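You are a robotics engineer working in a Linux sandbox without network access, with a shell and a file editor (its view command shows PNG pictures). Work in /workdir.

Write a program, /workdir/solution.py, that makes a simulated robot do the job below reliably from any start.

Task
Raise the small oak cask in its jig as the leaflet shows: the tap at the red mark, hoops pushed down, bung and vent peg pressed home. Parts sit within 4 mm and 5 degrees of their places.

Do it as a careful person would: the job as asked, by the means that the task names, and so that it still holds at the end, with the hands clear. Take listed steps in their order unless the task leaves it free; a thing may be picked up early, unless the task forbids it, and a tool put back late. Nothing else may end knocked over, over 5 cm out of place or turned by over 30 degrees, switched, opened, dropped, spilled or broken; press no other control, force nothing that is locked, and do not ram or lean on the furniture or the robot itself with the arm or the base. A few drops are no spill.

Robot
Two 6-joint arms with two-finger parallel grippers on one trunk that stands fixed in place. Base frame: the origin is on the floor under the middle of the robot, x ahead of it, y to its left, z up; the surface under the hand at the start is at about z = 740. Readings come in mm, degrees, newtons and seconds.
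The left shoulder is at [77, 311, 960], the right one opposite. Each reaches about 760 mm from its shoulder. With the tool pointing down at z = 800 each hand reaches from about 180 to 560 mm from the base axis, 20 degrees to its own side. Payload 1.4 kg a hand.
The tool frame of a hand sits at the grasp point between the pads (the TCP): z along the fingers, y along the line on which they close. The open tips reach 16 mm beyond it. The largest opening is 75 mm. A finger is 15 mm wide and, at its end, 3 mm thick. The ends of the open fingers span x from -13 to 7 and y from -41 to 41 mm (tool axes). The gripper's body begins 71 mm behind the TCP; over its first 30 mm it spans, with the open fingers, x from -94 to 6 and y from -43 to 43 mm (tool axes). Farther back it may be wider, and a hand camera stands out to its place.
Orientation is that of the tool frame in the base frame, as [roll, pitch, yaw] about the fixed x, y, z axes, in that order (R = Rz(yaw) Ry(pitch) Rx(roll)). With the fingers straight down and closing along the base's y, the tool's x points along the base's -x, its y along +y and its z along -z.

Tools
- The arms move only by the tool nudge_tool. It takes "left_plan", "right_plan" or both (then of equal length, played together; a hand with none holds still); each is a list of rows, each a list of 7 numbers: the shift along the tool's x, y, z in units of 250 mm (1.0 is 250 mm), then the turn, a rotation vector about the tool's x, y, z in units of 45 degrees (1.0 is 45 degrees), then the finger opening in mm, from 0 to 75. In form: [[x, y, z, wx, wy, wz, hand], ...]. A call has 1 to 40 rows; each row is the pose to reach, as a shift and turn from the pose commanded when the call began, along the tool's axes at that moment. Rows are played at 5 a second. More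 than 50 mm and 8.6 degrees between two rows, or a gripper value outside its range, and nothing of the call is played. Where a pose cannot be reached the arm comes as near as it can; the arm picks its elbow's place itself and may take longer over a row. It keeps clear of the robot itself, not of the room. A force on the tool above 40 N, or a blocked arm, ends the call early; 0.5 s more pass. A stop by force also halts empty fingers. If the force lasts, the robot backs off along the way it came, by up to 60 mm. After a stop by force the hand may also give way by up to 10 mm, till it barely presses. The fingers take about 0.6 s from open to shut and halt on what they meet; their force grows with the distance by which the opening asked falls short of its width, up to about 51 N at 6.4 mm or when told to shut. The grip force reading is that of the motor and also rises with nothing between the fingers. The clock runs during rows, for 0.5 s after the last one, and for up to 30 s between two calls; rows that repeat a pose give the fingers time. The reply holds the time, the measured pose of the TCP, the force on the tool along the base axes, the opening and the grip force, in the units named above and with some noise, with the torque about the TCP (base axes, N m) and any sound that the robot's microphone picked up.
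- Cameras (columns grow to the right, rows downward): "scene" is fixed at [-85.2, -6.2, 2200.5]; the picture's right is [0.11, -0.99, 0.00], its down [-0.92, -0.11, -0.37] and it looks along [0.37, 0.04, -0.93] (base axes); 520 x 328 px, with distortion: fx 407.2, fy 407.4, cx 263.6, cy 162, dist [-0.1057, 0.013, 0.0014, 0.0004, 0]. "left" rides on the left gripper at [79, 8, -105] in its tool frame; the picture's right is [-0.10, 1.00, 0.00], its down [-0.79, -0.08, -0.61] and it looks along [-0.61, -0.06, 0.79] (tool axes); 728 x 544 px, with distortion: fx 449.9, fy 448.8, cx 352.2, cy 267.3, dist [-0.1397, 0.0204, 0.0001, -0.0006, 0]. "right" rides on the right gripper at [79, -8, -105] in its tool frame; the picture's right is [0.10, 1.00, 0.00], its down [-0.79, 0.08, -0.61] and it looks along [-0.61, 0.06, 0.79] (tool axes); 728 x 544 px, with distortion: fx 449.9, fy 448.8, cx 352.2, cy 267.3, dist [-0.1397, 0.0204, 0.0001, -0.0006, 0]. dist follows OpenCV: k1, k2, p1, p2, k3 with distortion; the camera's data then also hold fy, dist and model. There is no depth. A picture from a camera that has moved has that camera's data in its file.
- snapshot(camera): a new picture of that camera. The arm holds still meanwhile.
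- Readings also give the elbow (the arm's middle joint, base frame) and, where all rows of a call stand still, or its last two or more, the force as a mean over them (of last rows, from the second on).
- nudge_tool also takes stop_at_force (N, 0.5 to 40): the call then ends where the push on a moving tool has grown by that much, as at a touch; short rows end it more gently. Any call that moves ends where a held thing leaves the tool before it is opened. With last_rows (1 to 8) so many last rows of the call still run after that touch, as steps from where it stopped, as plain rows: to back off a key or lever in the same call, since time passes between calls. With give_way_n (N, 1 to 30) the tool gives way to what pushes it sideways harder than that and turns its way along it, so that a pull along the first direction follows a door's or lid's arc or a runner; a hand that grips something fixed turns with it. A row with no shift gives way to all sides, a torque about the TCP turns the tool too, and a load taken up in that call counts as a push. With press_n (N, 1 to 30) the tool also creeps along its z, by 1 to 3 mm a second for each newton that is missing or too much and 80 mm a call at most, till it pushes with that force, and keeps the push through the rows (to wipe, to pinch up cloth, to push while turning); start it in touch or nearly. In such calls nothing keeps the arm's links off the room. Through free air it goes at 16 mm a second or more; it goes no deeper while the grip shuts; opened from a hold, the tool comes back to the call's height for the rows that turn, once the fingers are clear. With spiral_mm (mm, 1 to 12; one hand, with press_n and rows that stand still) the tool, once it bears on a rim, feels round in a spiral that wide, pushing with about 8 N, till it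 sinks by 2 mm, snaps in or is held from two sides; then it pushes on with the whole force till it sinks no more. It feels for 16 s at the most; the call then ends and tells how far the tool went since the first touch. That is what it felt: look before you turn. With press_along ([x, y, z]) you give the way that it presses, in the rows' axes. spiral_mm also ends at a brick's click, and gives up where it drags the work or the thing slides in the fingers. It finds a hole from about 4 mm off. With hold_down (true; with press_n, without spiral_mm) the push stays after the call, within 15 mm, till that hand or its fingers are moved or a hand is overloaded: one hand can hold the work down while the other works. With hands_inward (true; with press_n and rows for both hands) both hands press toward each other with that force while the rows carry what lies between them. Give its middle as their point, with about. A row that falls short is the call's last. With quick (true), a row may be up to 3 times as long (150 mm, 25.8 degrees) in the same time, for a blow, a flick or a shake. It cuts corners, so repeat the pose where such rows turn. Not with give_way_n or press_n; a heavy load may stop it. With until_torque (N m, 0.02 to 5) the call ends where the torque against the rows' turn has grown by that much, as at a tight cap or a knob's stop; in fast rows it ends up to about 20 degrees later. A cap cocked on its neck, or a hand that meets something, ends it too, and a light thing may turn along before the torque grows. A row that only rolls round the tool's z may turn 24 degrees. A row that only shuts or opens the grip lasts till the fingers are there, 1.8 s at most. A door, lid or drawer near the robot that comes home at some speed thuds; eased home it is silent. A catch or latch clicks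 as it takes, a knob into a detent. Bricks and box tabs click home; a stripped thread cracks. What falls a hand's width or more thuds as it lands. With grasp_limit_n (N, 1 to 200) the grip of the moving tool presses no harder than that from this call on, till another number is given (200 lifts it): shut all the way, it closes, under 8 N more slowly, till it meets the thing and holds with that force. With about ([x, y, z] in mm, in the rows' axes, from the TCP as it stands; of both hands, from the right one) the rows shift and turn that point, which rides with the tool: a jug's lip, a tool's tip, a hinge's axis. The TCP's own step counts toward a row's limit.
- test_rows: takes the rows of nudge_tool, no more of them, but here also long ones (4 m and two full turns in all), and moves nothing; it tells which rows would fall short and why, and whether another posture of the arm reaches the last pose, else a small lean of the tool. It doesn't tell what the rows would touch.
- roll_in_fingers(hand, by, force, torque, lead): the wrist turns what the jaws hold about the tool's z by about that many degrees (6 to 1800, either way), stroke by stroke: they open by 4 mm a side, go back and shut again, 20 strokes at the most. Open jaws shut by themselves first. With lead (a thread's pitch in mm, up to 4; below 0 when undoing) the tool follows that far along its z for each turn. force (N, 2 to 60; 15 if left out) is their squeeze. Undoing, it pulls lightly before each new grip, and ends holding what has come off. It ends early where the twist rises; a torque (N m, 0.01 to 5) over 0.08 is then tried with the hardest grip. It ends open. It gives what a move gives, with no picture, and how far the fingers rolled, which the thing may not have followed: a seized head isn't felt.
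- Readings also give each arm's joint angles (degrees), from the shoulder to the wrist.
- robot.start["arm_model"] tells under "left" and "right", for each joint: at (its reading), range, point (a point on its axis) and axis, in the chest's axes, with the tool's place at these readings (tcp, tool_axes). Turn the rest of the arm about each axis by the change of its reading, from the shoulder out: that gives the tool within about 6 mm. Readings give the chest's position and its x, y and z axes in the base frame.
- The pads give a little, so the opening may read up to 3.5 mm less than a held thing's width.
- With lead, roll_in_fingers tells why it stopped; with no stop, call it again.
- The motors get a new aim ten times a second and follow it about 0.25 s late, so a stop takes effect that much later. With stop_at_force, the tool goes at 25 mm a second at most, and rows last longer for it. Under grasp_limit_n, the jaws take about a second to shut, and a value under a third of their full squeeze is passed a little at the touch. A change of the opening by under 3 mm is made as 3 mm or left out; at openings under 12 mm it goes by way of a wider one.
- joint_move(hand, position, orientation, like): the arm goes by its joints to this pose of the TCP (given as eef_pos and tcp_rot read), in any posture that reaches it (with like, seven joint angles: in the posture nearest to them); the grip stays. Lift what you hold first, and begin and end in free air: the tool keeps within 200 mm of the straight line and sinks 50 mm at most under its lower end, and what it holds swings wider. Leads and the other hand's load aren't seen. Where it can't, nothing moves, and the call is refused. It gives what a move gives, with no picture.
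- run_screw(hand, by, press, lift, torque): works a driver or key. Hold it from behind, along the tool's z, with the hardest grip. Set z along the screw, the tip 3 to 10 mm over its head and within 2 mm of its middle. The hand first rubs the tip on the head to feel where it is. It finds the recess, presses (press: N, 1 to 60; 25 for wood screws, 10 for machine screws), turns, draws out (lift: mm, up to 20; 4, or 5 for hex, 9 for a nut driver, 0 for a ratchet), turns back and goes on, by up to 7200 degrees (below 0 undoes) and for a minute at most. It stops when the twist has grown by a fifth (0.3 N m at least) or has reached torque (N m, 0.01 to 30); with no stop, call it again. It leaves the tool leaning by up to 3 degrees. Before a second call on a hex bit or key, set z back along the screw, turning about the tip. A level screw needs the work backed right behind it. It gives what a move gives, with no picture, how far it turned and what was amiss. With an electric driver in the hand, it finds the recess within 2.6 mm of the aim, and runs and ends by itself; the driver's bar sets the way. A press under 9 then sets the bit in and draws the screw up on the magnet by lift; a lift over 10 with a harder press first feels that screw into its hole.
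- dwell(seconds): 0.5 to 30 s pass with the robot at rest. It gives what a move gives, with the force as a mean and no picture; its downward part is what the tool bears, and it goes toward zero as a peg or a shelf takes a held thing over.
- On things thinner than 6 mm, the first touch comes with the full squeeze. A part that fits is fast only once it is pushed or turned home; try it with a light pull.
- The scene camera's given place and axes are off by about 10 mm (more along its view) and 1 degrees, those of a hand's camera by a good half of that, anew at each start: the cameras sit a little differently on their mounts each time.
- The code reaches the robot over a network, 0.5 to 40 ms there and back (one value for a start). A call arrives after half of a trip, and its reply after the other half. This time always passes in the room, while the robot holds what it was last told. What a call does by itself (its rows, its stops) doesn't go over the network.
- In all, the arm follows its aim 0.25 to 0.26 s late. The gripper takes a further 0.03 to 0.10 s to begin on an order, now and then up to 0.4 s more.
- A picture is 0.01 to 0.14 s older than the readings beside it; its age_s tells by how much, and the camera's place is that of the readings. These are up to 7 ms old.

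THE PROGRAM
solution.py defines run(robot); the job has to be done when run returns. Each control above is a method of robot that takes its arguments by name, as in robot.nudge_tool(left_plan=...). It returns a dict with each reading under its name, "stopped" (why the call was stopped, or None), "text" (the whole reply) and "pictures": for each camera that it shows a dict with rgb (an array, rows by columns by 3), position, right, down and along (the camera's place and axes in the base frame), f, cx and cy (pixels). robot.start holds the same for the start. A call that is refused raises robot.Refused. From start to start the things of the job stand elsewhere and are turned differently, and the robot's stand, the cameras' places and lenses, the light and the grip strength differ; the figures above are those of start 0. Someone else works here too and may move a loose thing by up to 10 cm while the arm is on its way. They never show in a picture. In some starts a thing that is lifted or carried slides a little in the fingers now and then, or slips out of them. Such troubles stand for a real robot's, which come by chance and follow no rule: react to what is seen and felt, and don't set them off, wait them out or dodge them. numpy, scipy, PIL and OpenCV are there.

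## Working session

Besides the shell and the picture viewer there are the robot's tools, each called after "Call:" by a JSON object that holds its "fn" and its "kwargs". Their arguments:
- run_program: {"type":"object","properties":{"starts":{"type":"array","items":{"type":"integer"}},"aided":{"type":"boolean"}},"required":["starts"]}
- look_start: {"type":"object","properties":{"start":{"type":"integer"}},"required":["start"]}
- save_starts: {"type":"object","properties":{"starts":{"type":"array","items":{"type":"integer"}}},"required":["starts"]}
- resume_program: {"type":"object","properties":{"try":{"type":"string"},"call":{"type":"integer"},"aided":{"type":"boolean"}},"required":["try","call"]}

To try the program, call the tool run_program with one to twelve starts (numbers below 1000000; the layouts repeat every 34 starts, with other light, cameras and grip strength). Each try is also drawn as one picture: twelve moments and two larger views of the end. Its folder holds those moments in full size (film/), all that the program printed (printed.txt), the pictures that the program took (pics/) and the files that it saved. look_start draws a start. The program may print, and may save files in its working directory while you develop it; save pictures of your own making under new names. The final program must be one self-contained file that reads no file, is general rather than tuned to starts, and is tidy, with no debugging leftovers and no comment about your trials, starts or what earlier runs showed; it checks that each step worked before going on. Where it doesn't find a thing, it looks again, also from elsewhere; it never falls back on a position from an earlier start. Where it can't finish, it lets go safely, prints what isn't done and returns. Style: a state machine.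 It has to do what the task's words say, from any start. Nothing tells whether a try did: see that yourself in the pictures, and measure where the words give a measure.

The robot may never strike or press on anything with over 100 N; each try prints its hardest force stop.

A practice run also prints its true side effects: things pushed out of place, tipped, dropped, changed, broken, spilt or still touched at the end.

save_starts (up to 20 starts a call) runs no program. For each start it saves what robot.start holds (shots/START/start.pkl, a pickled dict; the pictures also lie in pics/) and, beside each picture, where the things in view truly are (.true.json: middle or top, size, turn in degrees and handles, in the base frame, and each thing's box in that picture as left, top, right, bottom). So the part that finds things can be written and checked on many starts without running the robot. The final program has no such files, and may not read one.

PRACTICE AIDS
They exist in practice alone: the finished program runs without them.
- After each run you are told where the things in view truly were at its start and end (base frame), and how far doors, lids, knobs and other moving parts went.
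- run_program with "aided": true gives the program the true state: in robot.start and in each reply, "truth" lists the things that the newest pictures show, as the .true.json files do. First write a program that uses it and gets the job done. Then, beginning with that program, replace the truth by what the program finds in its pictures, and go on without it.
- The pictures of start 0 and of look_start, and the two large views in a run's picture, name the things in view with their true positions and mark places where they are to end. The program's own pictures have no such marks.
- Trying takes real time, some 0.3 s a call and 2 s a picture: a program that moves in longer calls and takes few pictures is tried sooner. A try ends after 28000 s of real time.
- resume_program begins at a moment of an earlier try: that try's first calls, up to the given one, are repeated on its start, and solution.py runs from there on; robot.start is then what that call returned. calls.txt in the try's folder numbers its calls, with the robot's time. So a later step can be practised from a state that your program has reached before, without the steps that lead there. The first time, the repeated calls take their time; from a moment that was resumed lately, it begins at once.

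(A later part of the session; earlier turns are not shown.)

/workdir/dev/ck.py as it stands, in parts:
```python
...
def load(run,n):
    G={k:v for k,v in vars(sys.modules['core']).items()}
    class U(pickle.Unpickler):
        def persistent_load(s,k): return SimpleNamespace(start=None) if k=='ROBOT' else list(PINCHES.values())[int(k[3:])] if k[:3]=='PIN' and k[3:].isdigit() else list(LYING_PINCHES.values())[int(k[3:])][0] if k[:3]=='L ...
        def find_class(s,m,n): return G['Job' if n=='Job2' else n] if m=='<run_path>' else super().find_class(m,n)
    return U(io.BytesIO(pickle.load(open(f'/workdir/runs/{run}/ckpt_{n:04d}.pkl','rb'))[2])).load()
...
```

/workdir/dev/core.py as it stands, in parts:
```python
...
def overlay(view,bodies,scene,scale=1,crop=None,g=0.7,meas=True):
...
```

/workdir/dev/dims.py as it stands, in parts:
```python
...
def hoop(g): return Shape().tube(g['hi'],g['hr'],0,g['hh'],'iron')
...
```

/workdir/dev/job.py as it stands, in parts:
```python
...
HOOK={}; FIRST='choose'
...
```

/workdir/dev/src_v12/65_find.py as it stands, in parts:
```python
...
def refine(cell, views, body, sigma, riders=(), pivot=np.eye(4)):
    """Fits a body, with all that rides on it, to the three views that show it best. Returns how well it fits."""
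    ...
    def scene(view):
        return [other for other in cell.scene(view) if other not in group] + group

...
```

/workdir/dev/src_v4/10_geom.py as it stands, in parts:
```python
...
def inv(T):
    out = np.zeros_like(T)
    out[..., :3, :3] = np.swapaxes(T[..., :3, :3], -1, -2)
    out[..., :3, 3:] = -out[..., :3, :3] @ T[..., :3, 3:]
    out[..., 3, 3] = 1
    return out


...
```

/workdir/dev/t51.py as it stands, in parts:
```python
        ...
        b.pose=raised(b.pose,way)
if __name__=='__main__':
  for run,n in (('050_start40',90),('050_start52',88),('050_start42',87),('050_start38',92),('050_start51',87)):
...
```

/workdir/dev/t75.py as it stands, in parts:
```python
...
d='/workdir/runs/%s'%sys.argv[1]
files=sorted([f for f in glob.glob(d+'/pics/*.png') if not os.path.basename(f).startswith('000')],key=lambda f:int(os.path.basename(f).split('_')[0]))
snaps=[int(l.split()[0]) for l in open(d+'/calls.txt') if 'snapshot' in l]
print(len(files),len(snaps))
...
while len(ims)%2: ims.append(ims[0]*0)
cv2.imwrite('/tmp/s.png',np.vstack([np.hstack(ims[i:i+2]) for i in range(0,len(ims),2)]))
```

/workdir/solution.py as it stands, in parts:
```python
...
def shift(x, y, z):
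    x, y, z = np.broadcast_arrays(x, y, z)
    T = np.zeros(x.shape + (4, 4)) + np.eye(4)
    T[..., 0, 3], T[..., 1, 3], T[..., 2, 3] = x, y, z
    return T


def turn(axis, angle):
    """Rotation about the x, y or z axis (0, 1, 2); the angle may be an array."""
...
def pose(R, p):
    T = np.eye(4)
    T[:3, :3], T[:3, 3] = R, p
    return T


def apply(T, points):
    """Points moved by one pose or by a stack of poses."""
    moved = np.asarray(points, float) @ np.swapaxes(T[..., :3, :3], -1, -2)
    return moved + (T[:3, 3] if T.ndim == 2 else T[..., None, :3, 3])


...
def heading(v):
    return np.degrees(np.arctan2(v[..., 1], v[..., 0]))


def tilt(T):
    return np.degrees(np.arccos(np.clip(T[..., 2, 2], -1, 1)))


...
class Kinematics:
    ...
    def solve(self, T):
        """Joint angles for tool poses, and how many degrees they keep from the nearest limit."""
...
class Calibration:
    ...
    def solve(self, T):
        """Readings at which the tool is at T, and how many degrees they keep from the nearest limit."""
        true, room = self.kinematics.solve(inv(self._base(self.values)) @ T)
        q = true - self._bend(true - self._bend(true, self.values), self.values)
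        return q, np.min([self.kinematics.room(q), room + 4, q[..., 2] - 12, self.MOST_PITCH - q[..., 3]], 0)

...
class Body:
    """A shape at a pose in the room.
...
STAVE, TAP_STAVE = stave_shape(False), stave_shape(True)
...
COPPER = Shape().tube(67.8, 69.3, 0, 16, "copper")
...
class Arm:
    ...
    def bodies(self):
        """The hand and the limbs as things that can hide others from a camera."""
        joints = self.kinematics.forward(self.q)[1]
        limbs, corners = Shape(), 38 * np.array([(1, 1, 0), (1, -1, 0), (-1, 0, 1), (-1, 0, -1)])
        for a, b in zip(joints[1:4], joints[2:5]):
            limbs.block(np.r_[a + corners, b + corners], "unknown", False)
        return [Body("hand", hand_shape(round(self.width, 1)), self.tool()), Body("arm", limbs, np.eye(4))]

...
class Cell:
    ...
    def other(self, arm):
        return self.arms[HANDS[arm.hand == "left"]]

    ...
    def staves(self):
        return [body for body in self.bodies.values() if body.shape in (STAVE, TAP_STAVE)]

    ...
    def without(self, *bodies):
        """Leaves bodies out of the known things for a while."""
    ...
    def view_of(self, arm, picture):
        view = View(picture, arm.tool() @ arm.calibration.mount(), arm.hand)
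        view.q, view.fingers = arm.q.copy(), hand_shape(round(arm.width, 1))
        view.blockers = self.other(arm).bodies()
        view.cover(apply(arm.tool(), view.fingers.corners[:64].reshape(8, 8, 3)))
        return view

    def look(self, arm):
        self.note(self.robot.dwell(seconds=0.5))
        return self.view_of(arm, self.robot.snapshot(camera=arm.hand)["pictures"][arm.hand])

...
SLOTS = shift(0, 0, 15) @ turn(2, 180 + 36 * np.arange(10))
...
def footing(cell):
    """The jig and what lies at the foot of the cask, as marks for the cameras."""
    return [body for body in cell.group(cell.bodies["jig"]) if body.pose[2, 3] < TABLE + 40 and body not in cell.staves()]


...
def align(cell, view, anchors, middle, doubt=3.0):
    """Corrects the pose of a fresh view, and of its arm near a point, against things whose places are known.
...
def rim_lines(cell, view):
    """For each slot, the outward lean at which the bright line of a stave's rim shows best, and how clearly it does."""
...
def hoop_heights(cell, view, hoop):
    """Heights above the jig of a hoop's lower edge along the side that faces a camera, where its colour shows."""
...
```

```bash
cd /workdir; cat dev/src/50_arm.py dev/src/75_plan.py
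```

```text
# ---------------------------------------------------------------- motion

class NoWay(Trouble):
    """No free path was found."""


@lru_cache(60)
def hand_spheres(width):
    """Rows of x, y, z and radius that cover the gripper and its camera in the tool frame."""
    rows = []
    for z, count in ((15, 3), (10, 4), (4, 5), (-3, 5), (-10, 6), (-19, 6), (-31, 5), (-45, 5), (-58, 6)):
        thick, back = [np.interp(-z, -line[:, 2], line[:, k]) for line, k in ((FINGER_FRONT, 1), (FINGER_BACK, 0))]
        radius = max(thick, 2.6) / 2
        rows += [(x, side * (width / 2 + radius), z, radius)
                 for x in np.linspace(7 - radius, back + radius, count) for side in (1, -1)]
    rows += [(x, y, -75, 16) for x in np.linspace(-83, -5, 5) for y in (-32, -11, 11, 32)]
    rows += [(-76, 0, -95, 26), (-44, 0, -108, 38), (-44, 0, -140, 38), (-85, 0, -166, 42), (82, 0, -109, 27)]
    return np.array(rows + [(x, 0, -113, 15) for x in (0, 18, 36, 54)], float)


def fence(x0, x1, y0, y1, z0, z1):
    return Body("fence", Shape().box(x0, x1, y0, y1, z0, z1, "unknown", False), np.eye(4))


class Arm:
    """One arm: its state, its paths through the room, and their execution against the joints' friction."""

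    LEVER = np.array([8.0, 8.0, 6.0, 4.5, 3.5, 2.0])
    STIFFNESS = np.array([80.0, 80.0, 80.0, 10.0, 10.0, 10.0])
    FOLDED = np.array([-25.0, 112.0, 55.0, 0.0, 0.0])
    FRICTION = np.array([0.32, 1.05, 0.55, 0.56, 0.55, 0.43])

    def __init__(self, cell, hand):
        self.cell, self.hand = cell, hand
        self.kinematics = Kinematics(cell.robot.start, hand)
        self.calibration = Calibration(self.kinematics, hand)
        self.local = np.eye(4)
        self.held, self.grip = None, None
        self.read(cell.robot.start)
        self.command, self.opening = self.q.copy(), 75.0
        self.sag = np.array([0.0, -0.15, -0.15, 0.0, 0.0, 0.0])
        self.in_step, self.free, self.push = True, True, np.zeros(3)

    # state

    def read(self, reply):
        R = Rotation.from_euler("xyz", reply[self.hand + "_tcp_rot"], degrees=True).as_matrix()
        self.q = self.kinematics.solve(pose(R, reply[self.hand + "_eef_pos"]))[0]
        self.width = reply[self.hand + "_width"]
        self.force = np.array(reply[self.hand + "_wrist_force"], float)
        self.carry()

    def carry(self):
        if self.held:
            self.held.pose = self.tool() @ self.grip

    def tool(self, q=None):
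        return self.local @ self.calibration.tool(self.q if q is None else q)

    def solve(self, T):
        return self.calibration.solve(inv(self.local) @ T)

    @contextmanager
    def unbiased(self):
        """Sets aside the correction that holds only near the present posture."""
        kept, self.local = self.local, np.eye(4)
        try:
            yield
        finally:
            self.local = kept

    def take(self, body):
        self.held, self.grip = body, None if body is None else inv(self.tool()) @ body.pose

    def bodies(self):
        """The hand and the limbs as things that can hide others from a camera."""
        joints = self.kinematics.forward(self.q)[1]
        limbs, corners = Shape(), 38 * np.array([(1, 1, 0), (1, -1, 0), (-1, 0, 1), (-1, 0, -1)])
        for a, b in zip(joints[1:4], joints[2:5]):
            limbs.block(np.r_[a + corners, b + corners], "unknown", False)
        return [Body("hand", hand_shape(round(self.width, 1)), self.tool()), Body("arm", limbs, np.eye(4))]

    # clearance

    def spheres(self, q, width=None):
        """Centres and radii of spheres that cover the hand and the arm from the elbow on."""
        rows = hand_spheres(round(max(self.width, self.opening) if width is None else width, 1))
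        joints = self.kinematics.forward(q)[1]
        share = np.linspace(0, 1, 7)[:, None]
        fore = joints[..., 2:3, :] + share * (joints[..., 3:4, :] - joints[..., 2:3, :])
        upper = joints[..., 1:2, :] + share[4:6] * (joints[..., 2:3, :] - joints[..., 1:2, :])
        points = np.concatenate([apply(self.tool(q), rows[:, :3]), joints[..., 4:5, :], fore, upper], -2)
        return points, np.r_[rows[:, 3], 42, np.full(9, 46.0)]

    def laden(self, q, width=None):
        """The same spheres, and more for the held thing."""
        points, radii = self.spheres(q, width)
        if not self.held:
            return points, radii
        skin = self.held.shape.skin()
        return np.concatenate([points, apply(self.tool(q) @ self.grip, skin)], -2), np.r_[radii, np.ones(len(skin))]

    def gaps(self, q, width=None, skip=(), loaded=True):
        """Least distance of the arm and its load from everything else, for each posture."""
        spheres, other = (self.laden if loaded else self.spheres)(q, width), self.cell.other(self)
        gap = self.cell.gaps(*spheres, (self.held, *skip))
        return gap if other in skip else np.minimum(gap, apart(spheres, other.spheres(other.q)) - 25)

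    # paths

    def steps(self, a, b, size=12.0):
        count = int((np.abs(b - a) * self.LEVER).sum() / 1.5 / size) + 1
        return a + (b - a) * np.arange(1, count + 1)[:, None] / count

    def climb(self, q, spare, rng):
        """Postures that lead step by step from q up into open space and back toward the shoulder."""
        home, chain, gap = np.r_[q[0], self.FOLDED], [], self.gaps(q[None])[0]
        for _ in range(24):
            trials = q + unit(rng.normal(size=(48, 6)) * [1, 1, 1, 1, 0.6, 0.4]) * np.clip(1.5 * gap, 10, 45) / self.LEVER
            gaps, (points, radii) = self.gaps(trials), self.laden(trials)
            low = (points[..., 2] - radii).min(-1)
            merit = np.minimum(gaps, 30) + 0.6 * np.minimum(low, 950) - 0.3 * norm((trials - home) * self.LEVER)
            best = np.argmax(merit + 10 * np.minimum(spare(trials, gaps), 1))
            q, gap = trials[best], gaps[best]
            chain.append(q)
            if low[best] > 950 and gap > 30:
                break
        return chain + [home]

    def route(self, goal, margin):
        """Corner postures of a free way to the goal, from a lazily checked road map; None if none is found."""
        ends = np.array([self.q, goal])
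        end_gaps, end_points = self.gaps(ends), self.tool(ends)[:, :3, 3]
        least_room = min(3, self.kinematics.room(ends).min() - 0.1)

        def spare(q, gaps):
            away = norm(self.tool(q)[:, None, :3, 3] - end_points)
            need = np.minimum(margin, (end_gaps + max(margin / 90, 0.12) * away - 2).min(1))
            return np.minimum(gaps - need, 5 * (self.kinematics.room(q) - least_room))

        def free(a, b):
            q = self.steps(a, b)
            return all((spare(part, self.gaps(part)) >= 0).all() for part in (q[::5], q))

        if free(*ends):
            return [goal]
        rng, nodes, checked = np.random.default_rng(0), ends, {}
        for _ in range(3):
            nodes = np.concatenate([nodes, *(self.climb(end, spare, rng) for end in ends)])
            cost = norm((nodes[:, None] - nodes) * self.LEVER) ** 1.1 + 25
            for (i, j), good in checked.items():
                cost[i, j] = cost[j, i] = cost[i, j] * good
            for _ in range(120):
                before, chain = dijkstra(cost, indices=1, return_predecessors=True)[1], [0]
                while chain[-1] != 1 and before[0] >= 0:
                    chain.append(before[chain[-1]])
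                for i, j in zip(chain, chain[1:]):
                    if (i, j) not in checked:
                        checked[i, j] = free(nodes[i], nodes[j])
                    if not checked[i, j]:
                        cost[i, j] = cost[j, i] = 0
                        break
                else:
                    if before[0] < 0:
                        break
                    return list(nodes[chain[1:]])
        return None

    def travel(self, goal, opening=None):
        """Goes to a posture round all that is known, slower where it passes close."""
        fine, last = [], self.q
        if opening is not None:
            self.opening = opening
        corners = next(filter(None, (self.route(goal, margin) for margin in (32, 18, 7))), None)
        if corners is None:
            raise NoWay(f"no free way for the {self.hand} arm")
        for corner in corners:
            part = self.steps(last, corner, 4.0)
            stride = np.clip(ndimage.minimum_filter1d(self.gaps(part), 9) / 4.5, 2, 9)
            mark = np.floor(np.cumsum(1 / stride))
            fine += list(part[:-1][np.diff(mark) > 0]) + [corner]
            last = corner
        self.play(np.array(fine))

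    def straight(self, stations, step=8.0):
        """Postures along the straight ways of the tool through one pose or several; at a joint's limit it tips a little."""
        poses = [self.tool()]
        for T in np.reshape(stations, (-1, 4, 4)):
            way = untwist(inv(poses[-1]) @ T)
            poses += list(between(poses[-1], T, int(max(norm(way[:3]), 3 * norm(way[3:])) / step) + 1))
        growth, least_room = np.linspace(0, 1, len(poses))[1:], min(0.5, self.kinematics.room(self.q) - 0.5)
        for a, b, _ in np.concatenate([np.zeros((1, 3))] + [ring(size, 0, 12) for size in (1, 2.5, 5, 9)]):
            q = self.solve(np.array(poses[1:]) @ turn(0, a * growth) @ turn(1, b * growth))[0]
            if self.kinematics.room(q).min() >= least_room and q[:, 2].min() >= min(6, self.q[2] - 1):
                return q
        raise Trouble(f"the {self.hand} arm cannot follow a straight way")

    def slide(self, T, step=8.0):
        self.play(self.straight(T, step))

    # execution

    def send(self, commands, opening=None):
        """Plays commanded postures as rows."""
        if opening is not None:
            self.opening = float(np.clip(opening, 0, 75))
        limits = self.kinematics.limits + [0.3, -0.3]
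        queue, last = [], self.command
        for q in np.clip(commands, limits[:, 0], limits[:, 1]):
            for count in itertools.count(1):
                part = np.linspace(last, q, count + 1)
                tools = self.kinematics.tool(part)
                ways = untwist(inv(tools[:-1]) @ tools[1:])
                if norm(ways[:, :3]).max() < 44 and norm(ways[:, 3:]).max() < 7.5 and np.abs(q - last).max() < 20 * count:
                    break
            queue += list(part[1:])
            last = q
        for first in range(0, len(queue), 40):
            part = np.array(queue[first:first + 40])
            ways = untwist(inv(self.kinematics.tool(self.command)) @ self.kinematics.tool(part)) / np.repeat([250, 45], 3)
            self.nudge(np.c_[ways, np.full(len(part), self.opening)].tolist(), part[-1])

    def nudge(self, rows, end, **options):
        """Plays rows that end at a commanded posture, and raises what went wrong in them."""
        reply = self.cell.note(self.cell.robot.nudge_tool(**{self.hand + "_plan": rows}, **options))
        self.command, stopped = end, reply["stopped"]
        if stopped:
            self.command, self.in_step = self.q.copy(), False
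        elif "out of reach" in reply["text"]:
            self.in_step, resting = False, self.q + self.lead(self.q)
            if self.free and norm((resting - end) * self.LEVER) > 18:
                self.command, stopped = resting, "kept from its pose"
        if self.held and (self.width < 0.8 or "left the tool" in (stopped or "")):
            body, self.held = self.held, None
            raise Trouble(f"the {body.name} has slipped out of the fingers")
        if stopped and "left the tool" not in stopped:
            raise Trouble(f"the {self.hand} arm was {stopped}")

    def catch_up(self):
        """After a stop or a row that fell short, the command is known only from where the free arm rests."""
        if self.free and not self.in_step:
            self.command = self.q + self.lead(self.q)

    def deflection(self, force, point, q):
        """How far the joints' commands must lead for a point (tool frame) to push with a force (N)."""
        tool, joints, axes = self.kinematics.forward(q)
        return np.degrees(np.cross(axes, apply(tool, [point]) - joints) @ force / 1000 / self.STIFFNESS)

    def lead(self, q):
        """How far the commands must lie beyond postures for the arm to rest there with its load."""
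        if not self.held:
            return self.sag
        return self.sag + self.deflection(WEIGHTS[self.held.shape] * UP, apply(self.grip, self.held.shape.middle), q)

    def play(self, postures):
        """Moves through postures, leading each joint by as much as its friction holds it back."""
        self.catch_up()
        change = np.diff(np.r_[[self.q], postures], axis=0)
        aims = postures + self.lead(postures)
        commands = aims + 0.85 * self.FRICTION * np.clip(change / 0.1, -1, 1)
        self.free, self.push = True, np.zeros(3)
        self.send([*commands, commands[-1], aims[-1]])

    def ease(self, stations, step=4.0, force=None, point=(0, 0, 0), fade=8, tremor=1.8):
        """Goes straight through poses with a tremor that frees the joints of their friction and then dies away.

        With a force (N), a point given in the tool frame pushes on what it meets. Coming through free air, the
        push begins at the end of the way; otherwise the push that is there passes over into the new one.
        """
        self.catch_up()
        postures, wanted = self.straight(stations, step), np.zeros(3) if force is None else force
        rows = 2 + int(norm(wanted - self.push) / 2)
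        if self.free:
            share, present = np.r_[np.zeros(len(postures)), np.arange(1, rows + 1)[:rows * (force is not None)] / rows], 0
        else:
            share, present = np.linspace(0, 1, max(rows, len(postures)) + 1)[1:], self.command - self.lead(self.q) - self.q
        share = np.r_[share, np.ones(fade + 1)][:, None]
        postures = postures[np.minimum(np.arange(len(share)), len(postures) - 1)]
        aims = postures + self.lead(postures) + share * self.deflection(wanted, point, postures[-1]) + (1 - share) * present
        sizes = np.r_[np.full(len(aims) - fade - 1, tremor), np.linspace(tremor, 0.6, fade), 0]
        self.free, self.push = force is None, wanted
        self.send(aims + (sizes * (-1) ** np.arange(len(sizes)))[:, None] * self.FRICTION * [1, 1, -1, 1, 1, 1])

    def thrust(self, T, force, point):
        """Builds up a hard push at a pose and takes it back in the same call.

        The robot may end it early as blocked; some newtons of the push then stay in the command.
        """
        q = self.solve(T)[0]
        self.free, self.push = False, 0.05 * force
        try:
            self.send(q + self.lead(q) + np.c_[[1, 1, 1, 1, 0.05, 0.05]] * self.deflection(force, point, q))
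        except Trouble:
            self.command = self.q + self.lead(self.q) + self.deflection(3 * unit(force), point, self.q)

    def settle(self, T, within=1.0, point=(0, 0, 0), tries=3):
        """Eases to T through free air until a point given in the tool frame is where T has it."""
        for attempt in range(tries):
            self.ease(T, tremor=2.4 if attempt else 2.0)
            if self.in_step:
                self.sag = np.clip(self.sag + np.clip(self.command - self.q - self.lead(self.q), -0.6, 0.6) / 3, -1.2, 1.2)
            self.catch_up()
            self.in_step = True
            error = apply(self.tool(), point) - apply(T, point)
            if norm(error * [1, 1, 0.7]) < within:
                break
        return error

    def set_opening(self, opening):
        self.send([self.command] * 2, opening)

    def shut(self, width, opening=0.0, squeeze=200):
        """Closes the fingers in small steps on a thing of about that width."""
        steps = np.arange(max(width - 3, 12.2, opening + 3), self.opening - 3, 4.5)[::-1]
        self.opening = opening
        self.nudge([[0.0] * 6 + [float(each)] for each in (*steps, opening, opening)], self.command, grasp_limit_n=squeeze)


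def apart(first, second):
    """Least distance between one arm's spheres, in many postures, and the other's; the robot wants a berth round the large ones."""
    (a, ra), (b, rb) = [(points, radii + 10 * (radii > 15)) for points, radii in (first, second)]
    keep_a, keep_b = [(r > 12.5) | (np.arange(len(r)) % 5 == 0) for r in (ra, rb)]
    d = cdist(a[..., keep_a, :].reshape(-1, 3), b[keep_b]) - rb[keep_b]
    return (d.min(1).reshape(a.shape[:-2] + (-1,)) - ra[keep_a]).min(-1)


# ---------------------------------------------------------------- the order of the staves

SLOTS = shift(0, 0, 15) @ turn(2, 180 + 36 * np.arange(10))


def approach(before, after):
    """From where, in a slot's frame, a stave comes in past the neighbours that are there."""
    return np.array([(4, 9, 22)[int(before) + int(after)], 8 * (int(before) - int(after)), 30.0])


def slot_of(cell, stave):
    """The slot in which a stave stands, or None."""
    jig = cell.bodies["jig"]
    if stave.stand is not jig or stave not in cell.staves():
        return None
    return int(norm(apply(jig.pose @ SLOTS, [FOOT])[:, 0] - apply(stave.pose, FOOT)).argmin())


def way_in(cell, slot):
    filled = [slot_of(cell, stave) for stave in cell.staves()]
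    return approach((slot - 1) % 10 in filled, (slot + 1) % 10 in filled)


class StavePlanner:
    """Finds in which order, and by which arm and grasp, the staves can be brought to their slots.

    Places are the ten slots and the spots of the staves outside. The cask is taken apart in thought, by a
    beam search; a slot out of direct reach is served by way of a free one, where the grasp is changed.
    Slots remote from the watching arm are best filled before those that would screen them from it.
    """

    def __init__(self, cell):
        standing = {slot_of(cell, stave): stave for stave in cell.staves()}
        slots = cell.bodies["jig"].pose @ SLOTS
        self.places = [standing.get(k) or Body("slot", STAVE, slots[k]) for k in range(10)]
        self.places += [stave for stave in cell.staves() if stave not in self.places]
        self.now = np.array([place.name != "slot" for place in self.places])
        self.ways = [(arm, pinch, k) for arm in cell.arms.values() for pinch in STAVE_PINCHES for k in range(len(pinch.poses))]
        self.offers = {(arm, place): plan_offers(arm, place) for arm in cell.arms.values() for place in self.places if lying(place)}
        with cell.without(*self.places):
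            tables = [self.tables(arm, pinch) for arm in cell.arms.values() for pinch in STAVE_PINCHES]
        self.take, self.put, self.close, self.take_past, self.put_past = map(np.concatenate, zip(*tables))
        side = np.array([[1 if arm.hand == "left" else -1] for arm, _, _ in self.ways])
        self.remote = np.maximum(0.2 + np.cos(np.radians(heading(slots[:, :, 0]) - 35 * side)), 0)
        self.screen = np.maximum(-0.5 - np.cos(np.radians(heading(slots[:, :, 0]) - 65 * side)), 0)

    def tables(self, arm, pinch):
        """Costs by grasp and place: of taking, putting and closing a gap, and of doing so past each other place."""
        count = len(self.places)
        take, put, close = np.full((3, len(pinch.poses), count), np.inf)
        past = np.zeros((2, len(pinch.poses), count, count))
        for k, place in enumerate(self.places):
            if lying(place):
                for index, lifting in self.offers[arm, place].items() if pinch is BY_FACES else ():
                    take[index, k] = lifting.cost + pinch.costs[index]
                past[0, :, k, 10:] = [4 * (norm(other.centre() - place.centre()) < 200) for other in self.places[10:]]
                continue
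            tools, slot = place.pose @ pinch.poses, k < 10
            lift = place.pose[:3, :3] @ approach(0, 0) if slot else pinch.lift * UP
            take[:, k] = rate(arm, tools, pinch.opening, lift) + pinch.costs
            if slot:
                put[:, k] = take[:, k] - pinch.costs
                close[:, k] = strain(arm, tools, place.pose[:3, :3] @ approach(1, 1))[1] + 3
            able = np.isfinite(take[:, k])
            for table, width, least in zip(past, (pinch.opening, pinch.width + RELEASE), (1.5, 0.3)) if able.any() else ():
                with arm.unbiased():
                    points, radii = arm.spheres(strain(arm, tools[able], lift)[0], width)
                for j, other in enumerate(self.places):
                    if norm(other.pose[:2, 3] - place.pose[:2, 3]) < 350 and (j != k or pinch is not BY_FACES):
                        local = apply(inv(other.pose), points)
                        gap = other.shape.distance(local.reshape(-1, 3), np.resize(radii, local.size // 3))
                        table[able, k, j] = nearness(gap.reshape(local.shape[:-1]).min((0, 2)), least)
            past[1, :, k, 10:][:, [norm(other.centre() - place.centre()) < 25 for other in self.places[10:]]] = np.inf
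        own = np.diagonal(past, axis1=2, axis2=3).copy()
        past[:, :, range(count), range(count)] = 0
        return take + own[0], put + own[1], close, past[0], past[1]

    def undo(self, state, movable, sources):
        """The moves that can have led to a state of the places, each as (cost, way, from, to)."""
        ends, moves = np.flatnonzero(state[:10] & movable[:10]), []
        starts = np.flatnonzero(~state & sources)
        if len(ends) and len(starts):
            closing = state[(ends - 1) % 10] & state[(ends + 1) % 10]
            put = self.put[:, ends] + self.put_past[:, ends][..., state].max(-1) + np.where(closing, self.close[:, ends], 0)
            put += 7 * self.remote[:, ends] * (self.screen @ state[:10])[:, None] ** 2
            beside = np.where(state, self.take_past[:, starts], 0)
            for i, end in enumerate(ends):
                cost = put[:, i:i + 1] + self.take[:, starts] + np.delete(beside, end, -1).max(-1) + 4
                moves += [(least, way, start, end) for least, way, start in zip(cost.min(0), cost.argmin(0), starts)
                          if np.isfinite(least)]
        return moves

    def first_move(self):
        """The first move of the best plan: for the tap stave until it stands at the mark, then for all the rest."""
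        tap = np.array([place.shape is TAP_STAVE for place in self.places])
        slot = np.arange(len(tap)) < 10
        if tap[0]:
            fixed, goal = tap, slot
        else:
            fixed = self.now & ~tap
            goal = fixed | (np.arange(len(tap)) == 0)
        beam, known, best = [(0.0, goal, None)], {goal.tobytes()}, (np.inf, None)
        for _ in range((self.now & ~fixed & ~slot).sum() + 7):
            found = {}
            for spent, state, _ in beam:
                for cost, *move in self.undo(state, ~fixed, (slot | self.now) & ~fixed):
                    earlier = state.copy()
                    earlier[move[1:]] = True, False
                    key = earlier.tobytes()
                    if (earlier == self.now).all():
                        best = min(best, (spent + cost, move), key=lambda pair: pair[0])
                    elif key not in known and spent + cost < found.get(key, best)[0]:
                        found[key] = spent + cost, earlier, move
            beam = sorted(found.values(), key=lambda item: item[0] + 12 * (self.now & ~item[1]).sum())[:150]
            known.update(state.tobytes() for _, state, _ in beam)
        if best[1] is None:
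            return None
        way, start, end = best[1]
        arm, pinch, k = self.ways[way]
        move = Move(arm, self.places[start], pinch, k, 0.0)
        move.slot, move.lifting = int(end), self.offers.get((arm, move.body), {}).get(k)
        return move


def stand_upright(cell):
    """Takes the staves in the jig to stand exactly in their slots."""
    for stave in cell.staves():
        if stave.stand is cell.bodies["jig"]:
            stave.pose = stave.stand.pose @ SLOTS[slot_of(cell, stave)]


def plan_stave(cell):
    """The next move of a stave, or None. If the staves that lean leave no way, the hand may brush them upright."""
    move = StavePlanner(cell).first_move()
    if move is None:
        stand_upright(cell)
    return move or StavePlanner(cell).first_move()
```

```bash
cd /workdir/dev; cat build.py ed.py ck.py lg.sh; cat src/67_survey.py | head -70; python -c "
import pickle,numpy as np
J=pickle.load(open('jigs.pkl','rb'))
print(type(J)); 
for k in (J if isinstance(J,dict) else range(len(J))):
    T=np.array(J[k]); print(k,T[:2,3].round() if T.shape==(4,4) else T, np.degrees(np.arctan2(T[1,0],T[0,0])).round() if T.shape==(4,4) else '',end='; ')
"; grep -h "heights\|TROUBLE" ../runs/054_start49/log.txt | head -20; ls ../runs/054_start49 | head -50 | tr '\n' ' '
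```

```text
import glob,sys,os
parts=[f for f in sorted(glob.glob('/workdir/dev/src/*.py'))]
s=''.join(open(f).read() for f in parts)
for x in sys.argv[1:]: s+='\n\n'+open('/workdir/dev/'+x).read()
compile(s,'solution.py','exec'); open('/workdir/solution.py','w').write(s); print(len(s.splitlines()),'lines')
import re
def sub(f,a,b,n=1):
    s=open('/workdir/dev/src/'+f).read(); assert s.count(a)>=1,(f,a)
    if n: assert s.count(a)==n,(f,a,s.count(a))
    open('/workdir/dev/src/'+f,'w').write(s.replace(a,b))
def cut(f,start,end,new=''):
    s=open('/workdir/dev/src/'+f).read(); i=s.index(start); j=s.index(end,i+1) if end else len(s)
    open('/workdir/dev/src/'+f,'w').write(s[:i]+new+s[j:])
def app(f,t): open('/workdir/dev/src/'+f,'a').write(t)
from off import *
import io
def load(run,n):
    G={k:v for k,v in vars(sys.modules['core']).items()}
    class U(pickle.Unpickler):
        def persistent_load(s,k): return SimpleNamespace(start=None) if k=='ROBOT' else list(PINCHES.values())[int(k[3:])] if k[:3]=='PIN' and k[3:].isdigit() else list(LYING_PINCHES.values())[int(k[3:])][0] if k[:3]=='LIE' else G['Job' if k=='Job2' else k]
        def find_class(s,m,n): return G['Job' if n=='Job2' else n] if m=='<run_path>' else super().find_class(m,n)
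    return U(io.BytesIO(pickle.load(open(f'/workdir/runs/{run}/ckpt_{n:04d}.pkl','rb'))[2])).load()
def views_of(run,cell,a,b):
    r=Run(run); out=[]
    for n,f in zip(r.snaps,r.files):
        if a<=n<=b:
            m=json.load(open(f[:-3]+'json')); hand=f[:-4].split('_')[-1]; arm=cell.arms[hand]
            C=pose(Rotation.from_matrix(np.array([m['right'],m['down'],m['along']]).T).as_matrix(),m['position'])
            arm.q=arm.kinematics.solve(C@inv(arm.calibration.nominal))[0]; arm.local=np.eye(4); arm.width=75; arm.held=None
            o=cell.other(arm); o.q=np.r_[18.0*(1 if o.hand=='left' else -1),o.FOLDED]; o.local=np.eye(4)
            v=cell.view_of(arm,dict(m,rgb=cv2.imread(f)[:,:,::-1].copy())); v.n=n; out.append(v)
    return out
#!/bin/bash
# lg.sh run from to : compact log between call numbers
awk -v a=$2 -v b=$3 '{n=substr($1,2)+0; if(n>=a&&n<=b)print}' /workdir/runs/$1/log.txt | grep -v -E "${4:- fit#|CKPT}" | sed -E 's/^\[([0-9]+) [0-9]+s [0-9]+s\] +/\1 /; s/(first|second) rack stave [0-9]/st/g; s/ +/ /g; s/\[ /[/g; s/ \]/]/g' | cut -c1-${5:-150}


FLAT_PARTS = {"first iron hoop": IRON, "second iron hoop": IRON, "copper hoop": COPPER, "bottom": BOTTOM, "head": HEAD}
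SWEEPS = [{"left": [(430, 400), (660, 420), (660, 120), (500, 90)], "right": [(440, -380), (660, -250), (400, -130), (600, -30)]},
          {"left": [(350, 250), (550, 520), (750, 450), (700, 250), (720, 30)],
           "right": [(330, 0), (350, -300), (520, -470), (720, -330), (700, -100)]}]


def look_down(cell, arm, spot, distance=(300, 420)):
    """A picture of a spot on the table from as steeply above as the arm can get; None if it cannot."""
    target = np.r_[spot[:2], TABLE + 10]
    arm.local = np.eye(4)
    options = cell.viewpoints(arm, target, distance, (35, 88))
    options = options[arm.gaps(options) > 20] if len(options) else options
    if not len(options):
        return None
    steep = unit((arm.tool(options) @ arm.calibration.mount())[:, :3, 3] - target)[:, 2]
    clear = cell.visible(arm, options, target + ring(35, 0, 6), []).mean(1)
    try:
        arm.travel(options[np.argmax(steep + clear - np.abs(options[:, 4:]).sum(1) / 300)], 75)
    except NoWay:
        return None
    return cell.look(arm)


def find_all(cell, views):
    """Adds what is not known yet, and returns the names of what is still missing."""
    cell.renew(views)
    missing = [name for name in ("first rack", "second rack") if name not in cell.bodies and not find_rack(cell, views, name)]
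    if not any(stave.shape is TAP_STAVE for stave in cell.staves()) and not find_tap(cell, views):
        missing.append("tap stave")
    missing += [name for name, shape in FLAT_PARTS.items() if name not in cell.bodies and not find_flat(cell, views, name, shape)]
    if "tray" not in cell.bodies and not find_tray(cell, views):
        missing.append("tray")
    return missing


def survey(cell):
    """Sweeps the table with both hand cameras, calibrates the arms on the jig and finds all parts."""
    views = [cell.view_of(arm, cell.robot.start["pictures"][arm.hand]) for arm in cell.arms.values()]
    for view in views:
        cell.sight_fingers(view)
        cell.arms[view.hand].calibration.update(np.eye(4), np.zeros(3))
    for arm in sorted(cell.arms.values(), key=lambda arm: -arm.tool()[2, 3]):
        cell.park(arm)
    cell.bodies, missing = {name: body for name, body in cell.bodies.items() if name == "jig"}, ["jig"]
    for sweep in SWEEPS:
        for arm in cell.arms.values():
            views += filter(None, (look_down(cell, arm, spot) for spot in sweep[arm.hand]))
            if "jig" not in cell.bodies:
                at = next((at for at in map(cell.sight_jig, views[:-5:-1]) if at is not None), None)
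                if at is not None:
                    cell.add("jig", JIG, at)
            if "jig" in cell.bodies and len(arm.calibration.sightings) < 4:
                views += cell.calibrate(arm, (280, 380), 6 if cell.jig_free else 4)
                cell.jig_free = False
            cell.park(arm)
        if all(len(arm.calibration.sightings) > 2 for arm in cell.arms.values()):
            missing = find_all(cell, views)
        if not missing:
            find_leaflet(cell, views)
            first, second = cell.bodies["first iron hoop"], cell.bodies["second iron hoop"]
            if norm(first.centre() - cell.bodies["jig"].centre()) > norm(second.centre() - cell.bodies["jig"].centre()):
                first.pose, second.pose = second.pose, first.pose
            return
    raise Trouble("not found: " + ", ".join(missing))
<class 'dict'>
0 [506.  95.  -0.] ; 1 [483.5  92.   -0. ] ; 2 [533.74954224  90.48123169  -1.43209624] ; 3 [452.36483765  19.18916321  35.53768158] ; 4 [527.30619812 135.13667297  -1.50743568] ; 5 [479.  65.  -0.] ; 6 [540.5  87.5  -0. ] ; 7 [459.5  95.   -0. ] ; 8 [593.  77.  -0.] ; 9 [507.5  81.5  -0. ] ; 10 [473.  126.5  -0. ] ; 11 [483.5  68.   -0. ] ; 12 [454.8769989   51.64749146  21.37062073] ; 13 [480.5  84.5  -0. ] ; 14 [522.84341431  59.07090759   2.20259857] ; 15 [543.5  56.   -0. ] ; 16 [488.  123.5  -0. ] ; 17 [536.         158.00004578  -0.        ] ; 18 [546.46566772  64.81703186  -1.16913939] ; 19 [483.5  98.   -0. ] ; 20 [533.   66.5  -0. ] ; 21 [549.5 167.   -0. ] ; 22 [473.00004578  74.00004578  -0.        ] ; 23 [536.45881653  92.47831726   1.1934967 ] ; 24 [462.50004578  96.5         -0.        ] ; 25 [512.   72.5  -0. ] ; 26 [477.5 105.5  -0. ] ; 27 [543.5 125.   -0. ] ; 28 [503. 119.  -0.] ; 29 [500.          86.00004578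  -0.        ] ; 30 [508.83969116 132.67259979  -2.12109637] ; 31 [503.   87.5  -0. ] ; 32 [479.  83.  -0.] ; 33 [497. 113.  -0.] ; [678 1387s 85s] TROUBLE place 1 Trouble('the right arm cannot follow a straight way')
[774 1599s 93s] TROUBLE search 2 Trouble('the copper hoop cannot be found')
[799 1666s 98s] TROUBLE fetch 3 Trouble('the copper hoop is not where it was')
[855 1793s 107s]   heights [146.  146.  145.5 145.5 145.5] ('iron hoop', array([-4.,  5.,  0.]), -163.0, 0)
calls.txt ckpt_0061.pkl ckpt_0089.pkl ckpt_0102.pkl ckpt_0149.pkl ckpt_0183.pkl ckpt_0233.pkl ckpt_0267.pkl ckpt_0301.pkl ckpt_0334.pkl ckpt_0367.pkl ckpt_0402.pkl ckpt_0437.pkl ckpt_0472.pkl ckpt_0506.pkl ckpt_0548.pkl ckpt_0581.pkl ckpt_0643.pkl ckpt_0795.pkl ckpt_0820.pkl ckpt_0856.pkl ckpt_0894.pkl ckpt_0933.pkl ckpt_0970.pkl film film.png fits.pkl log.txt pics printed.txt solution.py 
```

```bash
cd /workdir/dev; cat > h_surv.py <<'E'
HOOK['choose']=lambda s:True
_run=run
def run(robot):
    _run(robot); raise RuntimeError('practice stop after the survey')
E
python build.py dbg.py job.py h_surv.py; ./lg.sh 054_start49 640 822 | cut -c1-170 | head -70
```

```text
3017 lines
642 recognise True 3 48 [562.3 24.6 828.8] tilt 1.92 z [0. -0. 1.] x [0.3 -0.9 -0.] ('oak stave', array([-2., 5., 1.]), 19.0, 2)
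643 DONE st jig ('oak stave', array([-2., 4., 0.]), -53.0, 2) 2202000000
643 STATE fetch copper hoop right pinch lean 45 from None slot None
646 locate copper hoop 0.94/0.68/78
649 locate copper hoop 0.94/0.65/75
652 reached copper hoop right lean 45 skew 0 err [-2.2 -0.1 -5.4]
653 shut 2.00
655 picked copper hoop right w 2.00 q [2.4 72. 31.6 37. -19.2 -18.2]
657 watch from [-129.8 298.9 164.4]
661 locate copper hoop 0.94/0.28/157 [-1.6 -3.3 195.1] [0.2 0.3] 9.60
662 steer [-0.3 -0. -2.]
666 locate copper hoop 0.93/0.37/155 [-0.1 -0.4 175.7] [-0.2 0.3] 9.90
666 hooking slot 1.5 [-5. -7. 0.] [1. 1. 0.]
667 steer [0.1 -0.4 -1.4]
668 steer [-1. -0.7 -0.9]
668 work_in -0.03
669 bear [-0. -0. 0.] -> [2. 0.9 164.4] [-4.5 -6.4] 9.70 w 2.00
670 bear [-0. -0. -0.2] -> [0.6 0.7 156.] [-1. -1.8] 9.90 w 2.00
671 bear [-0. -0. -0.3] -> [0.8 0.9 148.1] [0.4 -0.2] 9.90 w 2.00
671 work_in -16.90
672 bear [0. 0. -0.3] -> [1.6 2.1 143.9] [1.1 1.8] 9.80 w 2.00
673 bear [0. 0. -0.5] -> [1.4 0.8 145.8] [2.6 5.] 9.60 w 2.00
673 work_in -19.19
675 locate copper hoop 0.83/0.00/41 [0.2 1.3 144.9] [3.2 5.7] 9.70
678 TROUBLE place 1 Trouble('the right arm cannot follow a straight way')
678 STATE recover
678 STATE search
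693 recognise False 3 6 [742.7 -298. 747.8] tilt 0.40 z [-0. 0. 1.] x [1. 0. 0.] ('iron hoop', array([-203., 388., 17.]), -120.0, 0)
715 recognise False 9 6 [742.7 -298. 747.8] tilt 0.40 z [-0. 0. 1.] x [1. 0. 0.] ('iron hoop', array([-203., 388., 17.]), -120.0, 0)
774 recognise False 27 6 [742.7 -298. 747.8] tilt 0.40 z [-0. 0. 1.] x [1. 0. 0.] ('iron hoop', array([-203., 388., 17.]), -120.0, 0)
774 TROUBLE search 2 Trouble('the copper hoop cannot be found')
774 STATE recover
774 STATE search
788 recognise True 3 6 [541.2 86.7 878.5] tilt 16.67 z [-0.3 0.1 1.] x [1. 0.2 0.2] ('copper hoop', array([-1., 3., -24.]), -116.0, 0)
789 watch from [-163.4 -30.4 177.5]
792 watch from [-45.8 124. 219.4]
794 recognise True 5 0 [540.8 85.8 876.7] tilt 16.02 z [-0.2 0.1 1.] x [1. 0.2 0.2] ('copper hoop', array([-1., 4., -22.]), -116.0, 0)
795 DONE copper hoop None ('copper hoop', array([-1., 4., -22.]), -116.0, 0) 1000000000
795 STATE fetch copper hoop left pinch lean 30 from None slot None
799 locate copper hoop None [0.1 -0.3 129.] [-13.4 8.4] 9.50
799 TROUBLE fetch 3 Trouble('the copper hoop is not where it was')
799 STATE recover
799 STATE search
813 recognise True 3 6 [538.5 86.7 858.6] tilt 2.45 z [0. -0. 1.] x [1. 0.3 -0.] ('copper hoop', array([1., 3., -4.]), -116.0, 0)
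814 watch from [-123.1 -12.4 221.8]
817 watch from [-148.8 143.8 147.4]
819 recognise True 5 0 [540.1 84.6 856.2] tilt 3.37 z [0. -0. 1.] x [0.9 0.3 -0.] ('copper hoop', array([-0., 5., -1.]), -116.0, 0)
820 DONE copper hoop jig ('copper hoop', array([-0., 5., -1.]), -116.0, 0) 1000000000
820 STATE fetch second iron hoop left pinch lean 40 from None slot None
```

Call:
{"fn": "run_program", "kwargs": {"starts": [135], "aided": true}}

```text
start 135: the program crashed; ended at 154 s after 61 calls; force stops 0; side effects: none; picture: runs/057_start135/film.png
truly, at the start (base frame, mm): tap stave middle [372.0, -48.0, 821.0], turned -99.0 degrees; oak stave middle [377.0, -102.0, 821.0], turned -99.0 degrees; oak stave middle [369.0, -153.0, 821.0], turned -99.0 degrees; oak stave middle [361.0, -205.0, 821.0], turned -99.0 degrees; oak stave middle [352.0, -256.0, 821.0], turned -99.0 degrees; oak stave middle [361.0, 489.0, 821.0], turned -58.0 degrees; oak stave middle [388.0, 445.0, 821.0], turned -58.0 degrees; oak stave middle [417.0, 401.0, 821.0], turned -58.0 degrees; oak stave middle [443.0, 356.0, 821.0], turned -58.0 degrees; oak stave middle [470.0, 312.0, 821.0], turned -58.0 degrees; iron hoop middle [627.0, 263.0, 750.0], turned -79.0 degrees; iron hoop middle [687.0, 437.0, 750.0], turned -94.0 degrees; copper hoop middle [613.0, -275.0, 748.0], turned -94.0 degrees; cask bottom middle [638.0, 59.0, 751.0], turned -74.0 degrees; cask head middle [633.0, -120.0, 750.0], turned -90.0 degrees; rubber bung middle [404.0, -377.0, 761.0], turned -105.0 degrees
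truly, at the end (base frame, mm): tap stave middle [372.0, -48.0, 821.0], turned -99.0 degrees; oak stave middle [377.0, -102.0, 821.0], turned -99.0 degrees; oak stave middle [369.0, -153.0, 821.0], turned -99.0 degrees; oak stave middle [361.0, -205.0, 821.0], turned -99.0 degrees; oak stave middle [352.0, -256.0, 821.0], turned -99.0 degrees; oak stave middle [388.0, 445.0, 821.0], turned -58.0 degrees; oak stave middle [417.0, 401.0, 821.0], turned -58.0 degrees; oak stave middle [443.0, 356.0, 821.0], turned -58.0 degrees; oak stave middle [470.0, 312.0, 821.0], turned -58.0 degrees; iron hoop middle [627.0, 263.0, 750.0], turned -79.0 degrees; iron hoop middle [687.0, 437.0, 750.0], turned -94.0 degrees; copper hoop middle [613.0, -275.0, 748.0], turned -94.0 degrees; cask bottom middle [638.0, 59.0, 751.0], turned -74.0 degrees; cask head middle [633.0, -120.0, 750.0], turned -90.0 degrees; rubber bung middle [404.0, -377.0, 761.0], turned -105.0 degrees; vent peg middle [452.0, -390.0, 766.0], turned -105.0 degrees
Traceback (most recent call last):
  File "solution.py", line 3017, in run
    _run(robot); raise RuntimeError('practice stop after the survey')
                 ^^^^^^^^^^^^^^^^^^^^^^^^^^^^^^^^^^^^^^^^^^^^^^^^^^^^
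RuntimeError: practice stop after the survey
```

```bash
cd /workdir/dev; cp final_v12.py ../solution.py; cat core.py | head -20; grep -n "def refine" -A22 src/65_find.py; grep -n "def seen" -A6 src/*.py; cat > t76.py <<'E'
from ck import *
import time
def views2(run,cell,ns):
    d='/workdir/runs/'+run
    files=sorted([f for f in glob.glob(d+'/pics/*.png') if not os.path.basename(f).startswith('000')],key=lambda f:int(os.path.basename(f).split('_')[0]))
    snaps=[int(l.split()[0]) for l in open(d+'/calls.txt') if 'snapshot' in l]; out=[]
    for n in ns:
        f=files[snaps.index(n)]
        m=json.load(open(f[:-3]+'json')); hand=f[:-4].split('_')[-1]; arm=cell.arms[hand]
        C=pose(Rotation.from_matrix(np.array([m['right'],m['down'],m['along']]).T).as_matrix(),m['position'])
        arm.q=arm.kinematics.solve(C@inv(arm.calibration.nominal))[0]; arm.local=np.eye(4); arm.width=75; arm.held=None
        o=cell.other(arm); o.q=np.r_[18.0*(1 if o.hand=='left' else -1),o.FOLDED]; o.local=np.eye(4)
        v=cell.view_of(arm,dict(m,rgb=cv2.imread(f)[:,:,::-1].copy())); v.n=n; out.append(v)
    return out
def staged(cell):
    B=cell.bodies; jig=B['jig']
    B['first iron hoop'].pose=jig.pose@shift(0,0,15); B['bottom'].pose=jig.pose@shift(0,0,29)@turn(2,90); B['bottom'].stand=B['first iron hoop'].stand=jig
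    for k,s in enumerate(sorted(cell.staves(),key=lambda s:s.shape is not TAP_STAVE)): s.pose,s.stand=jig.pose@SLOTS[k],jig
if __name__=='__main__':
    job=load('057_start135',61); cell=job.cell; staged(cell); jig=cell.bodies['jig']; hoop=cell.bodies['copper hoop']
    hoop.pose=jig.pose@shift(0,0,106.8)
    V=views2('056_start135',cell,[588,591,815])
    for v in V:
        align(cell,v,footing(cell),apply(jig.pose,[0,0,115])); print(v.n,v.astray,heading(apply(inv(jig.pose),v.pose[:3,3])),hoop_heights(cell,v,hoop),*[x.round(1) for x in rim_lines(cell,v)])
    for W in (V[:1],V[1:2],V[:2],V):
      for z in (125,143):
        t=time.time(); tr=Body('c',COPPER,jig.pose@shift(0,0,z))
        with cell.without(hoop): r=refine(cell,W,tr,[3,3,9,6,6,0.01],pivot=shift(0,0,8))
        T=inv(jig.pose)@tr.pose; print(len(W),z,T[:3,3].round(1),'tilt %.1f low az %d'%(tilt(T),heading(T[:3,2])),{k:round(x,2) for k,x in vars(r).items() if k!='riders'},round(time.time()-t,1))
    hoop.pose=tr.pose
    cv2.imwrite('/tmp/s.png',np.hstack([overlay(v,[hoop],cell.scene(v),1,None) for v in V[:2]]))
E
python t76.py
```

```text
"""dev: load the source parts into this namespace"""
import glob as _g, os as _o, pickle, sys, time
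for _f in sorted(_g.glob('/workdir/dev/src/*.py')):
    if not _o.path.basename(_f).startswith('99'): exec(compile(open(_f).read(),_f,'exec'))
np.set_printoptions(precision=2,suppress=True,linewidth=220)
sys.path.insert(0,'/workdir/dev')
from sheet import sheet, gam
def overlay(view,bodies,scene,scale=1,crop=None,g=0.7,meas=True):
    im=gam(view.rgb[:,:,::-1],g); im=cv2.resize(im,None,fx=scale,fy=scale,interpolation=cv2.INTER_CUBIC); P=[]
    for b in bodies:
        e=expect(view,b,scene)
        if len(e.points)<2: continue
        measure(e,5); w=shares(e.offset,e.strength,1.2).sum(1); P.append(e.pixels)
        for p,ww,f in zip(e.pixels,w,e.firm):
            c=((0,255,0) if f else (255,200,0)) if ww>0.5 else ((255,0,255) if f else (0,0,255))
            cv2.circle(im,tuple((((p+0.5)*scale-0.5)*16).round().astype(int)),int(12*max(1,scale/2)),c,-1,cv2.LINE_AA,4)
    if crop and P:
        c=(np.concatenate(P).min(0)+np.concatenate(P).max(0))/2*scale
        x0=int(np.clip(c[0]-crop[0]/2,0,max(0,im.shape[1]-crop[0]))); y0=int(np.clip(c[1]-crop[1]/2,0,max(0,im.shape[0]-crop[1])))
        im=im[y0:y0+crop[1],x0:x0+crop[0]]
8:def refine(cell, views, body, sigma, riders=(), pivot=np.eye(4)):
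9-    """Fits a body, with all that rides on it, to the three views that show it best. Returns how well it fits."""
10-    group = [body, *riders]
11-    points = apply(body.pose, body.shape.skin())
12-
13-    def scene(view):
14-        return [other for other in cell.scene(view) if other not in group] + group
15-
16-    def merit(view, shown):
17-        return -shown / norm(view.pose[:3, 3] - body.pose[:3, 3])
18-
19-    views = sorted(views, key=lambda view: merit(view, view.shows(points)[1].mean()))[:6]
20-    if len(views) > 3:
21-        views = sorted(views, key=lambda view: merit(view, expect(view, body, scene(view)).firm.sum()))[:3]
22-    loose = Loose(body, sigma, pivot, riders)
23-    cameras = [Loose(view, [1.5, 1.5, 1.5, 0.3, 0.3, 0.3]) for view in views] if len(views) > 1 else []
24-    results = fit(views, group, scene, [loose, *cameras], [loose])
25-    for camera in cameras:
26-        camera.set(np.zeros(6))
27-    result = results[body]
28-    result.riders = [results[rider].share for rider in riders]
29-    return result
30-
src/65_find.py:32:def seen(result, least=0.62):
src/65_find.py-33-    return result is not None and result.share > least and result.count > 10
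src/65_find.py-34-
src/65_find.py-35-
src/65_find.py-36-def vacant(cell, body, skip=()):
src/65_find.py-37-    """Whether a body is clear of all that is known."""
src/65_find.py-38-    points = apply(body.pose, 0.8 * body.shape.skin() * [1, 1, 0.5] + body.shape.middle * [0.2, 0.2, 0.5])
588 False -109.53731949887438 [145.3 146.8 147.8 148.8 149.8] [0.  0.4 0.  0.  0.  0.4 0.4 1.  1.4 0.6] [0.2 0.3 0.3 0.3 0.6 0.3 0.1 0.1 0.2 0.2]
591 False 128.48121963732865 [137.3 137.8 138.8 138.8 137.3] [2.6 0.4 0.8 0.8 0.8 0.8 0.  0.  0.2 6.2] [0.5 0.4 0.4 0.4 0.3 0.1 0.2 0.3 0.9 0.8]
815 False 71.4849059802179 [136.8 130.8] [3.6 1.  0.8 0.4 0.4 0.  0.4 0.6 0.4 0. ] [0.4 0.4 0.4 0.4 0.5 0.6 1.4 1.  0.8 0. ]
1 125 [ -4.4   0.5 146.2] tilt 2.1 low az 90 {'share': np.float64(0.79), 'faint': np.float64(0.37), 'overall': np.float64(0.76), 'count': 50} 0.1
1 143 [ -3.6   1.7 145.4] tilt 2.1 low az 104 {'share': np.float64(0.77), 'faint': np.float64(0.36), 'overall': np.float64(0.74), 'count': 52} 0.1
1 125 [ -3.7   4.3 146. ] tilt 0.4 low az -15 {'share': np.float64(0.79), 'faint': np.float64(0.87), 'overall': np.float64(0.84), 'count': 56} 0.1
1 143 [ -3.4   3.8 145.7] tilt 0.4 low az 101 {'share': np.float64(0.82), 'faint': np.float64(0.85), 'overall': np.float64(0.85), 'count': 57} 0.1
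2 125 [ -3.1   2.1 147.4] tilt 0.8 low az 90 {'share': np.float64(0.81), 'faint': np.float64(0.8), 'overall': np.float64(0.82), 'count': 126} 0.2
2 143 [ -3.2   1.9 148. ] tilt 0.8 low az 69 {'share': np.float64(0.82), 'faint': np.float64(0.78), 'overall': np.float64(0.82), 'count': 126} 0.2
3 125 [ -2.9   2.9 146.7] tilt 1.0 low az 97 {'share': np.float64(0.84), 'faint': np.float64(0.81), 'overall': np.float64(0.84), 'count': 190} 0.3
3 143 [ -3.    2.9 147.1] tilt 1.0 low az 86 {'share': np.float64(0.84), 'faint': np.float64(0.81), 'overall': np.float64(0.84), 'count': 191} 0.3
```

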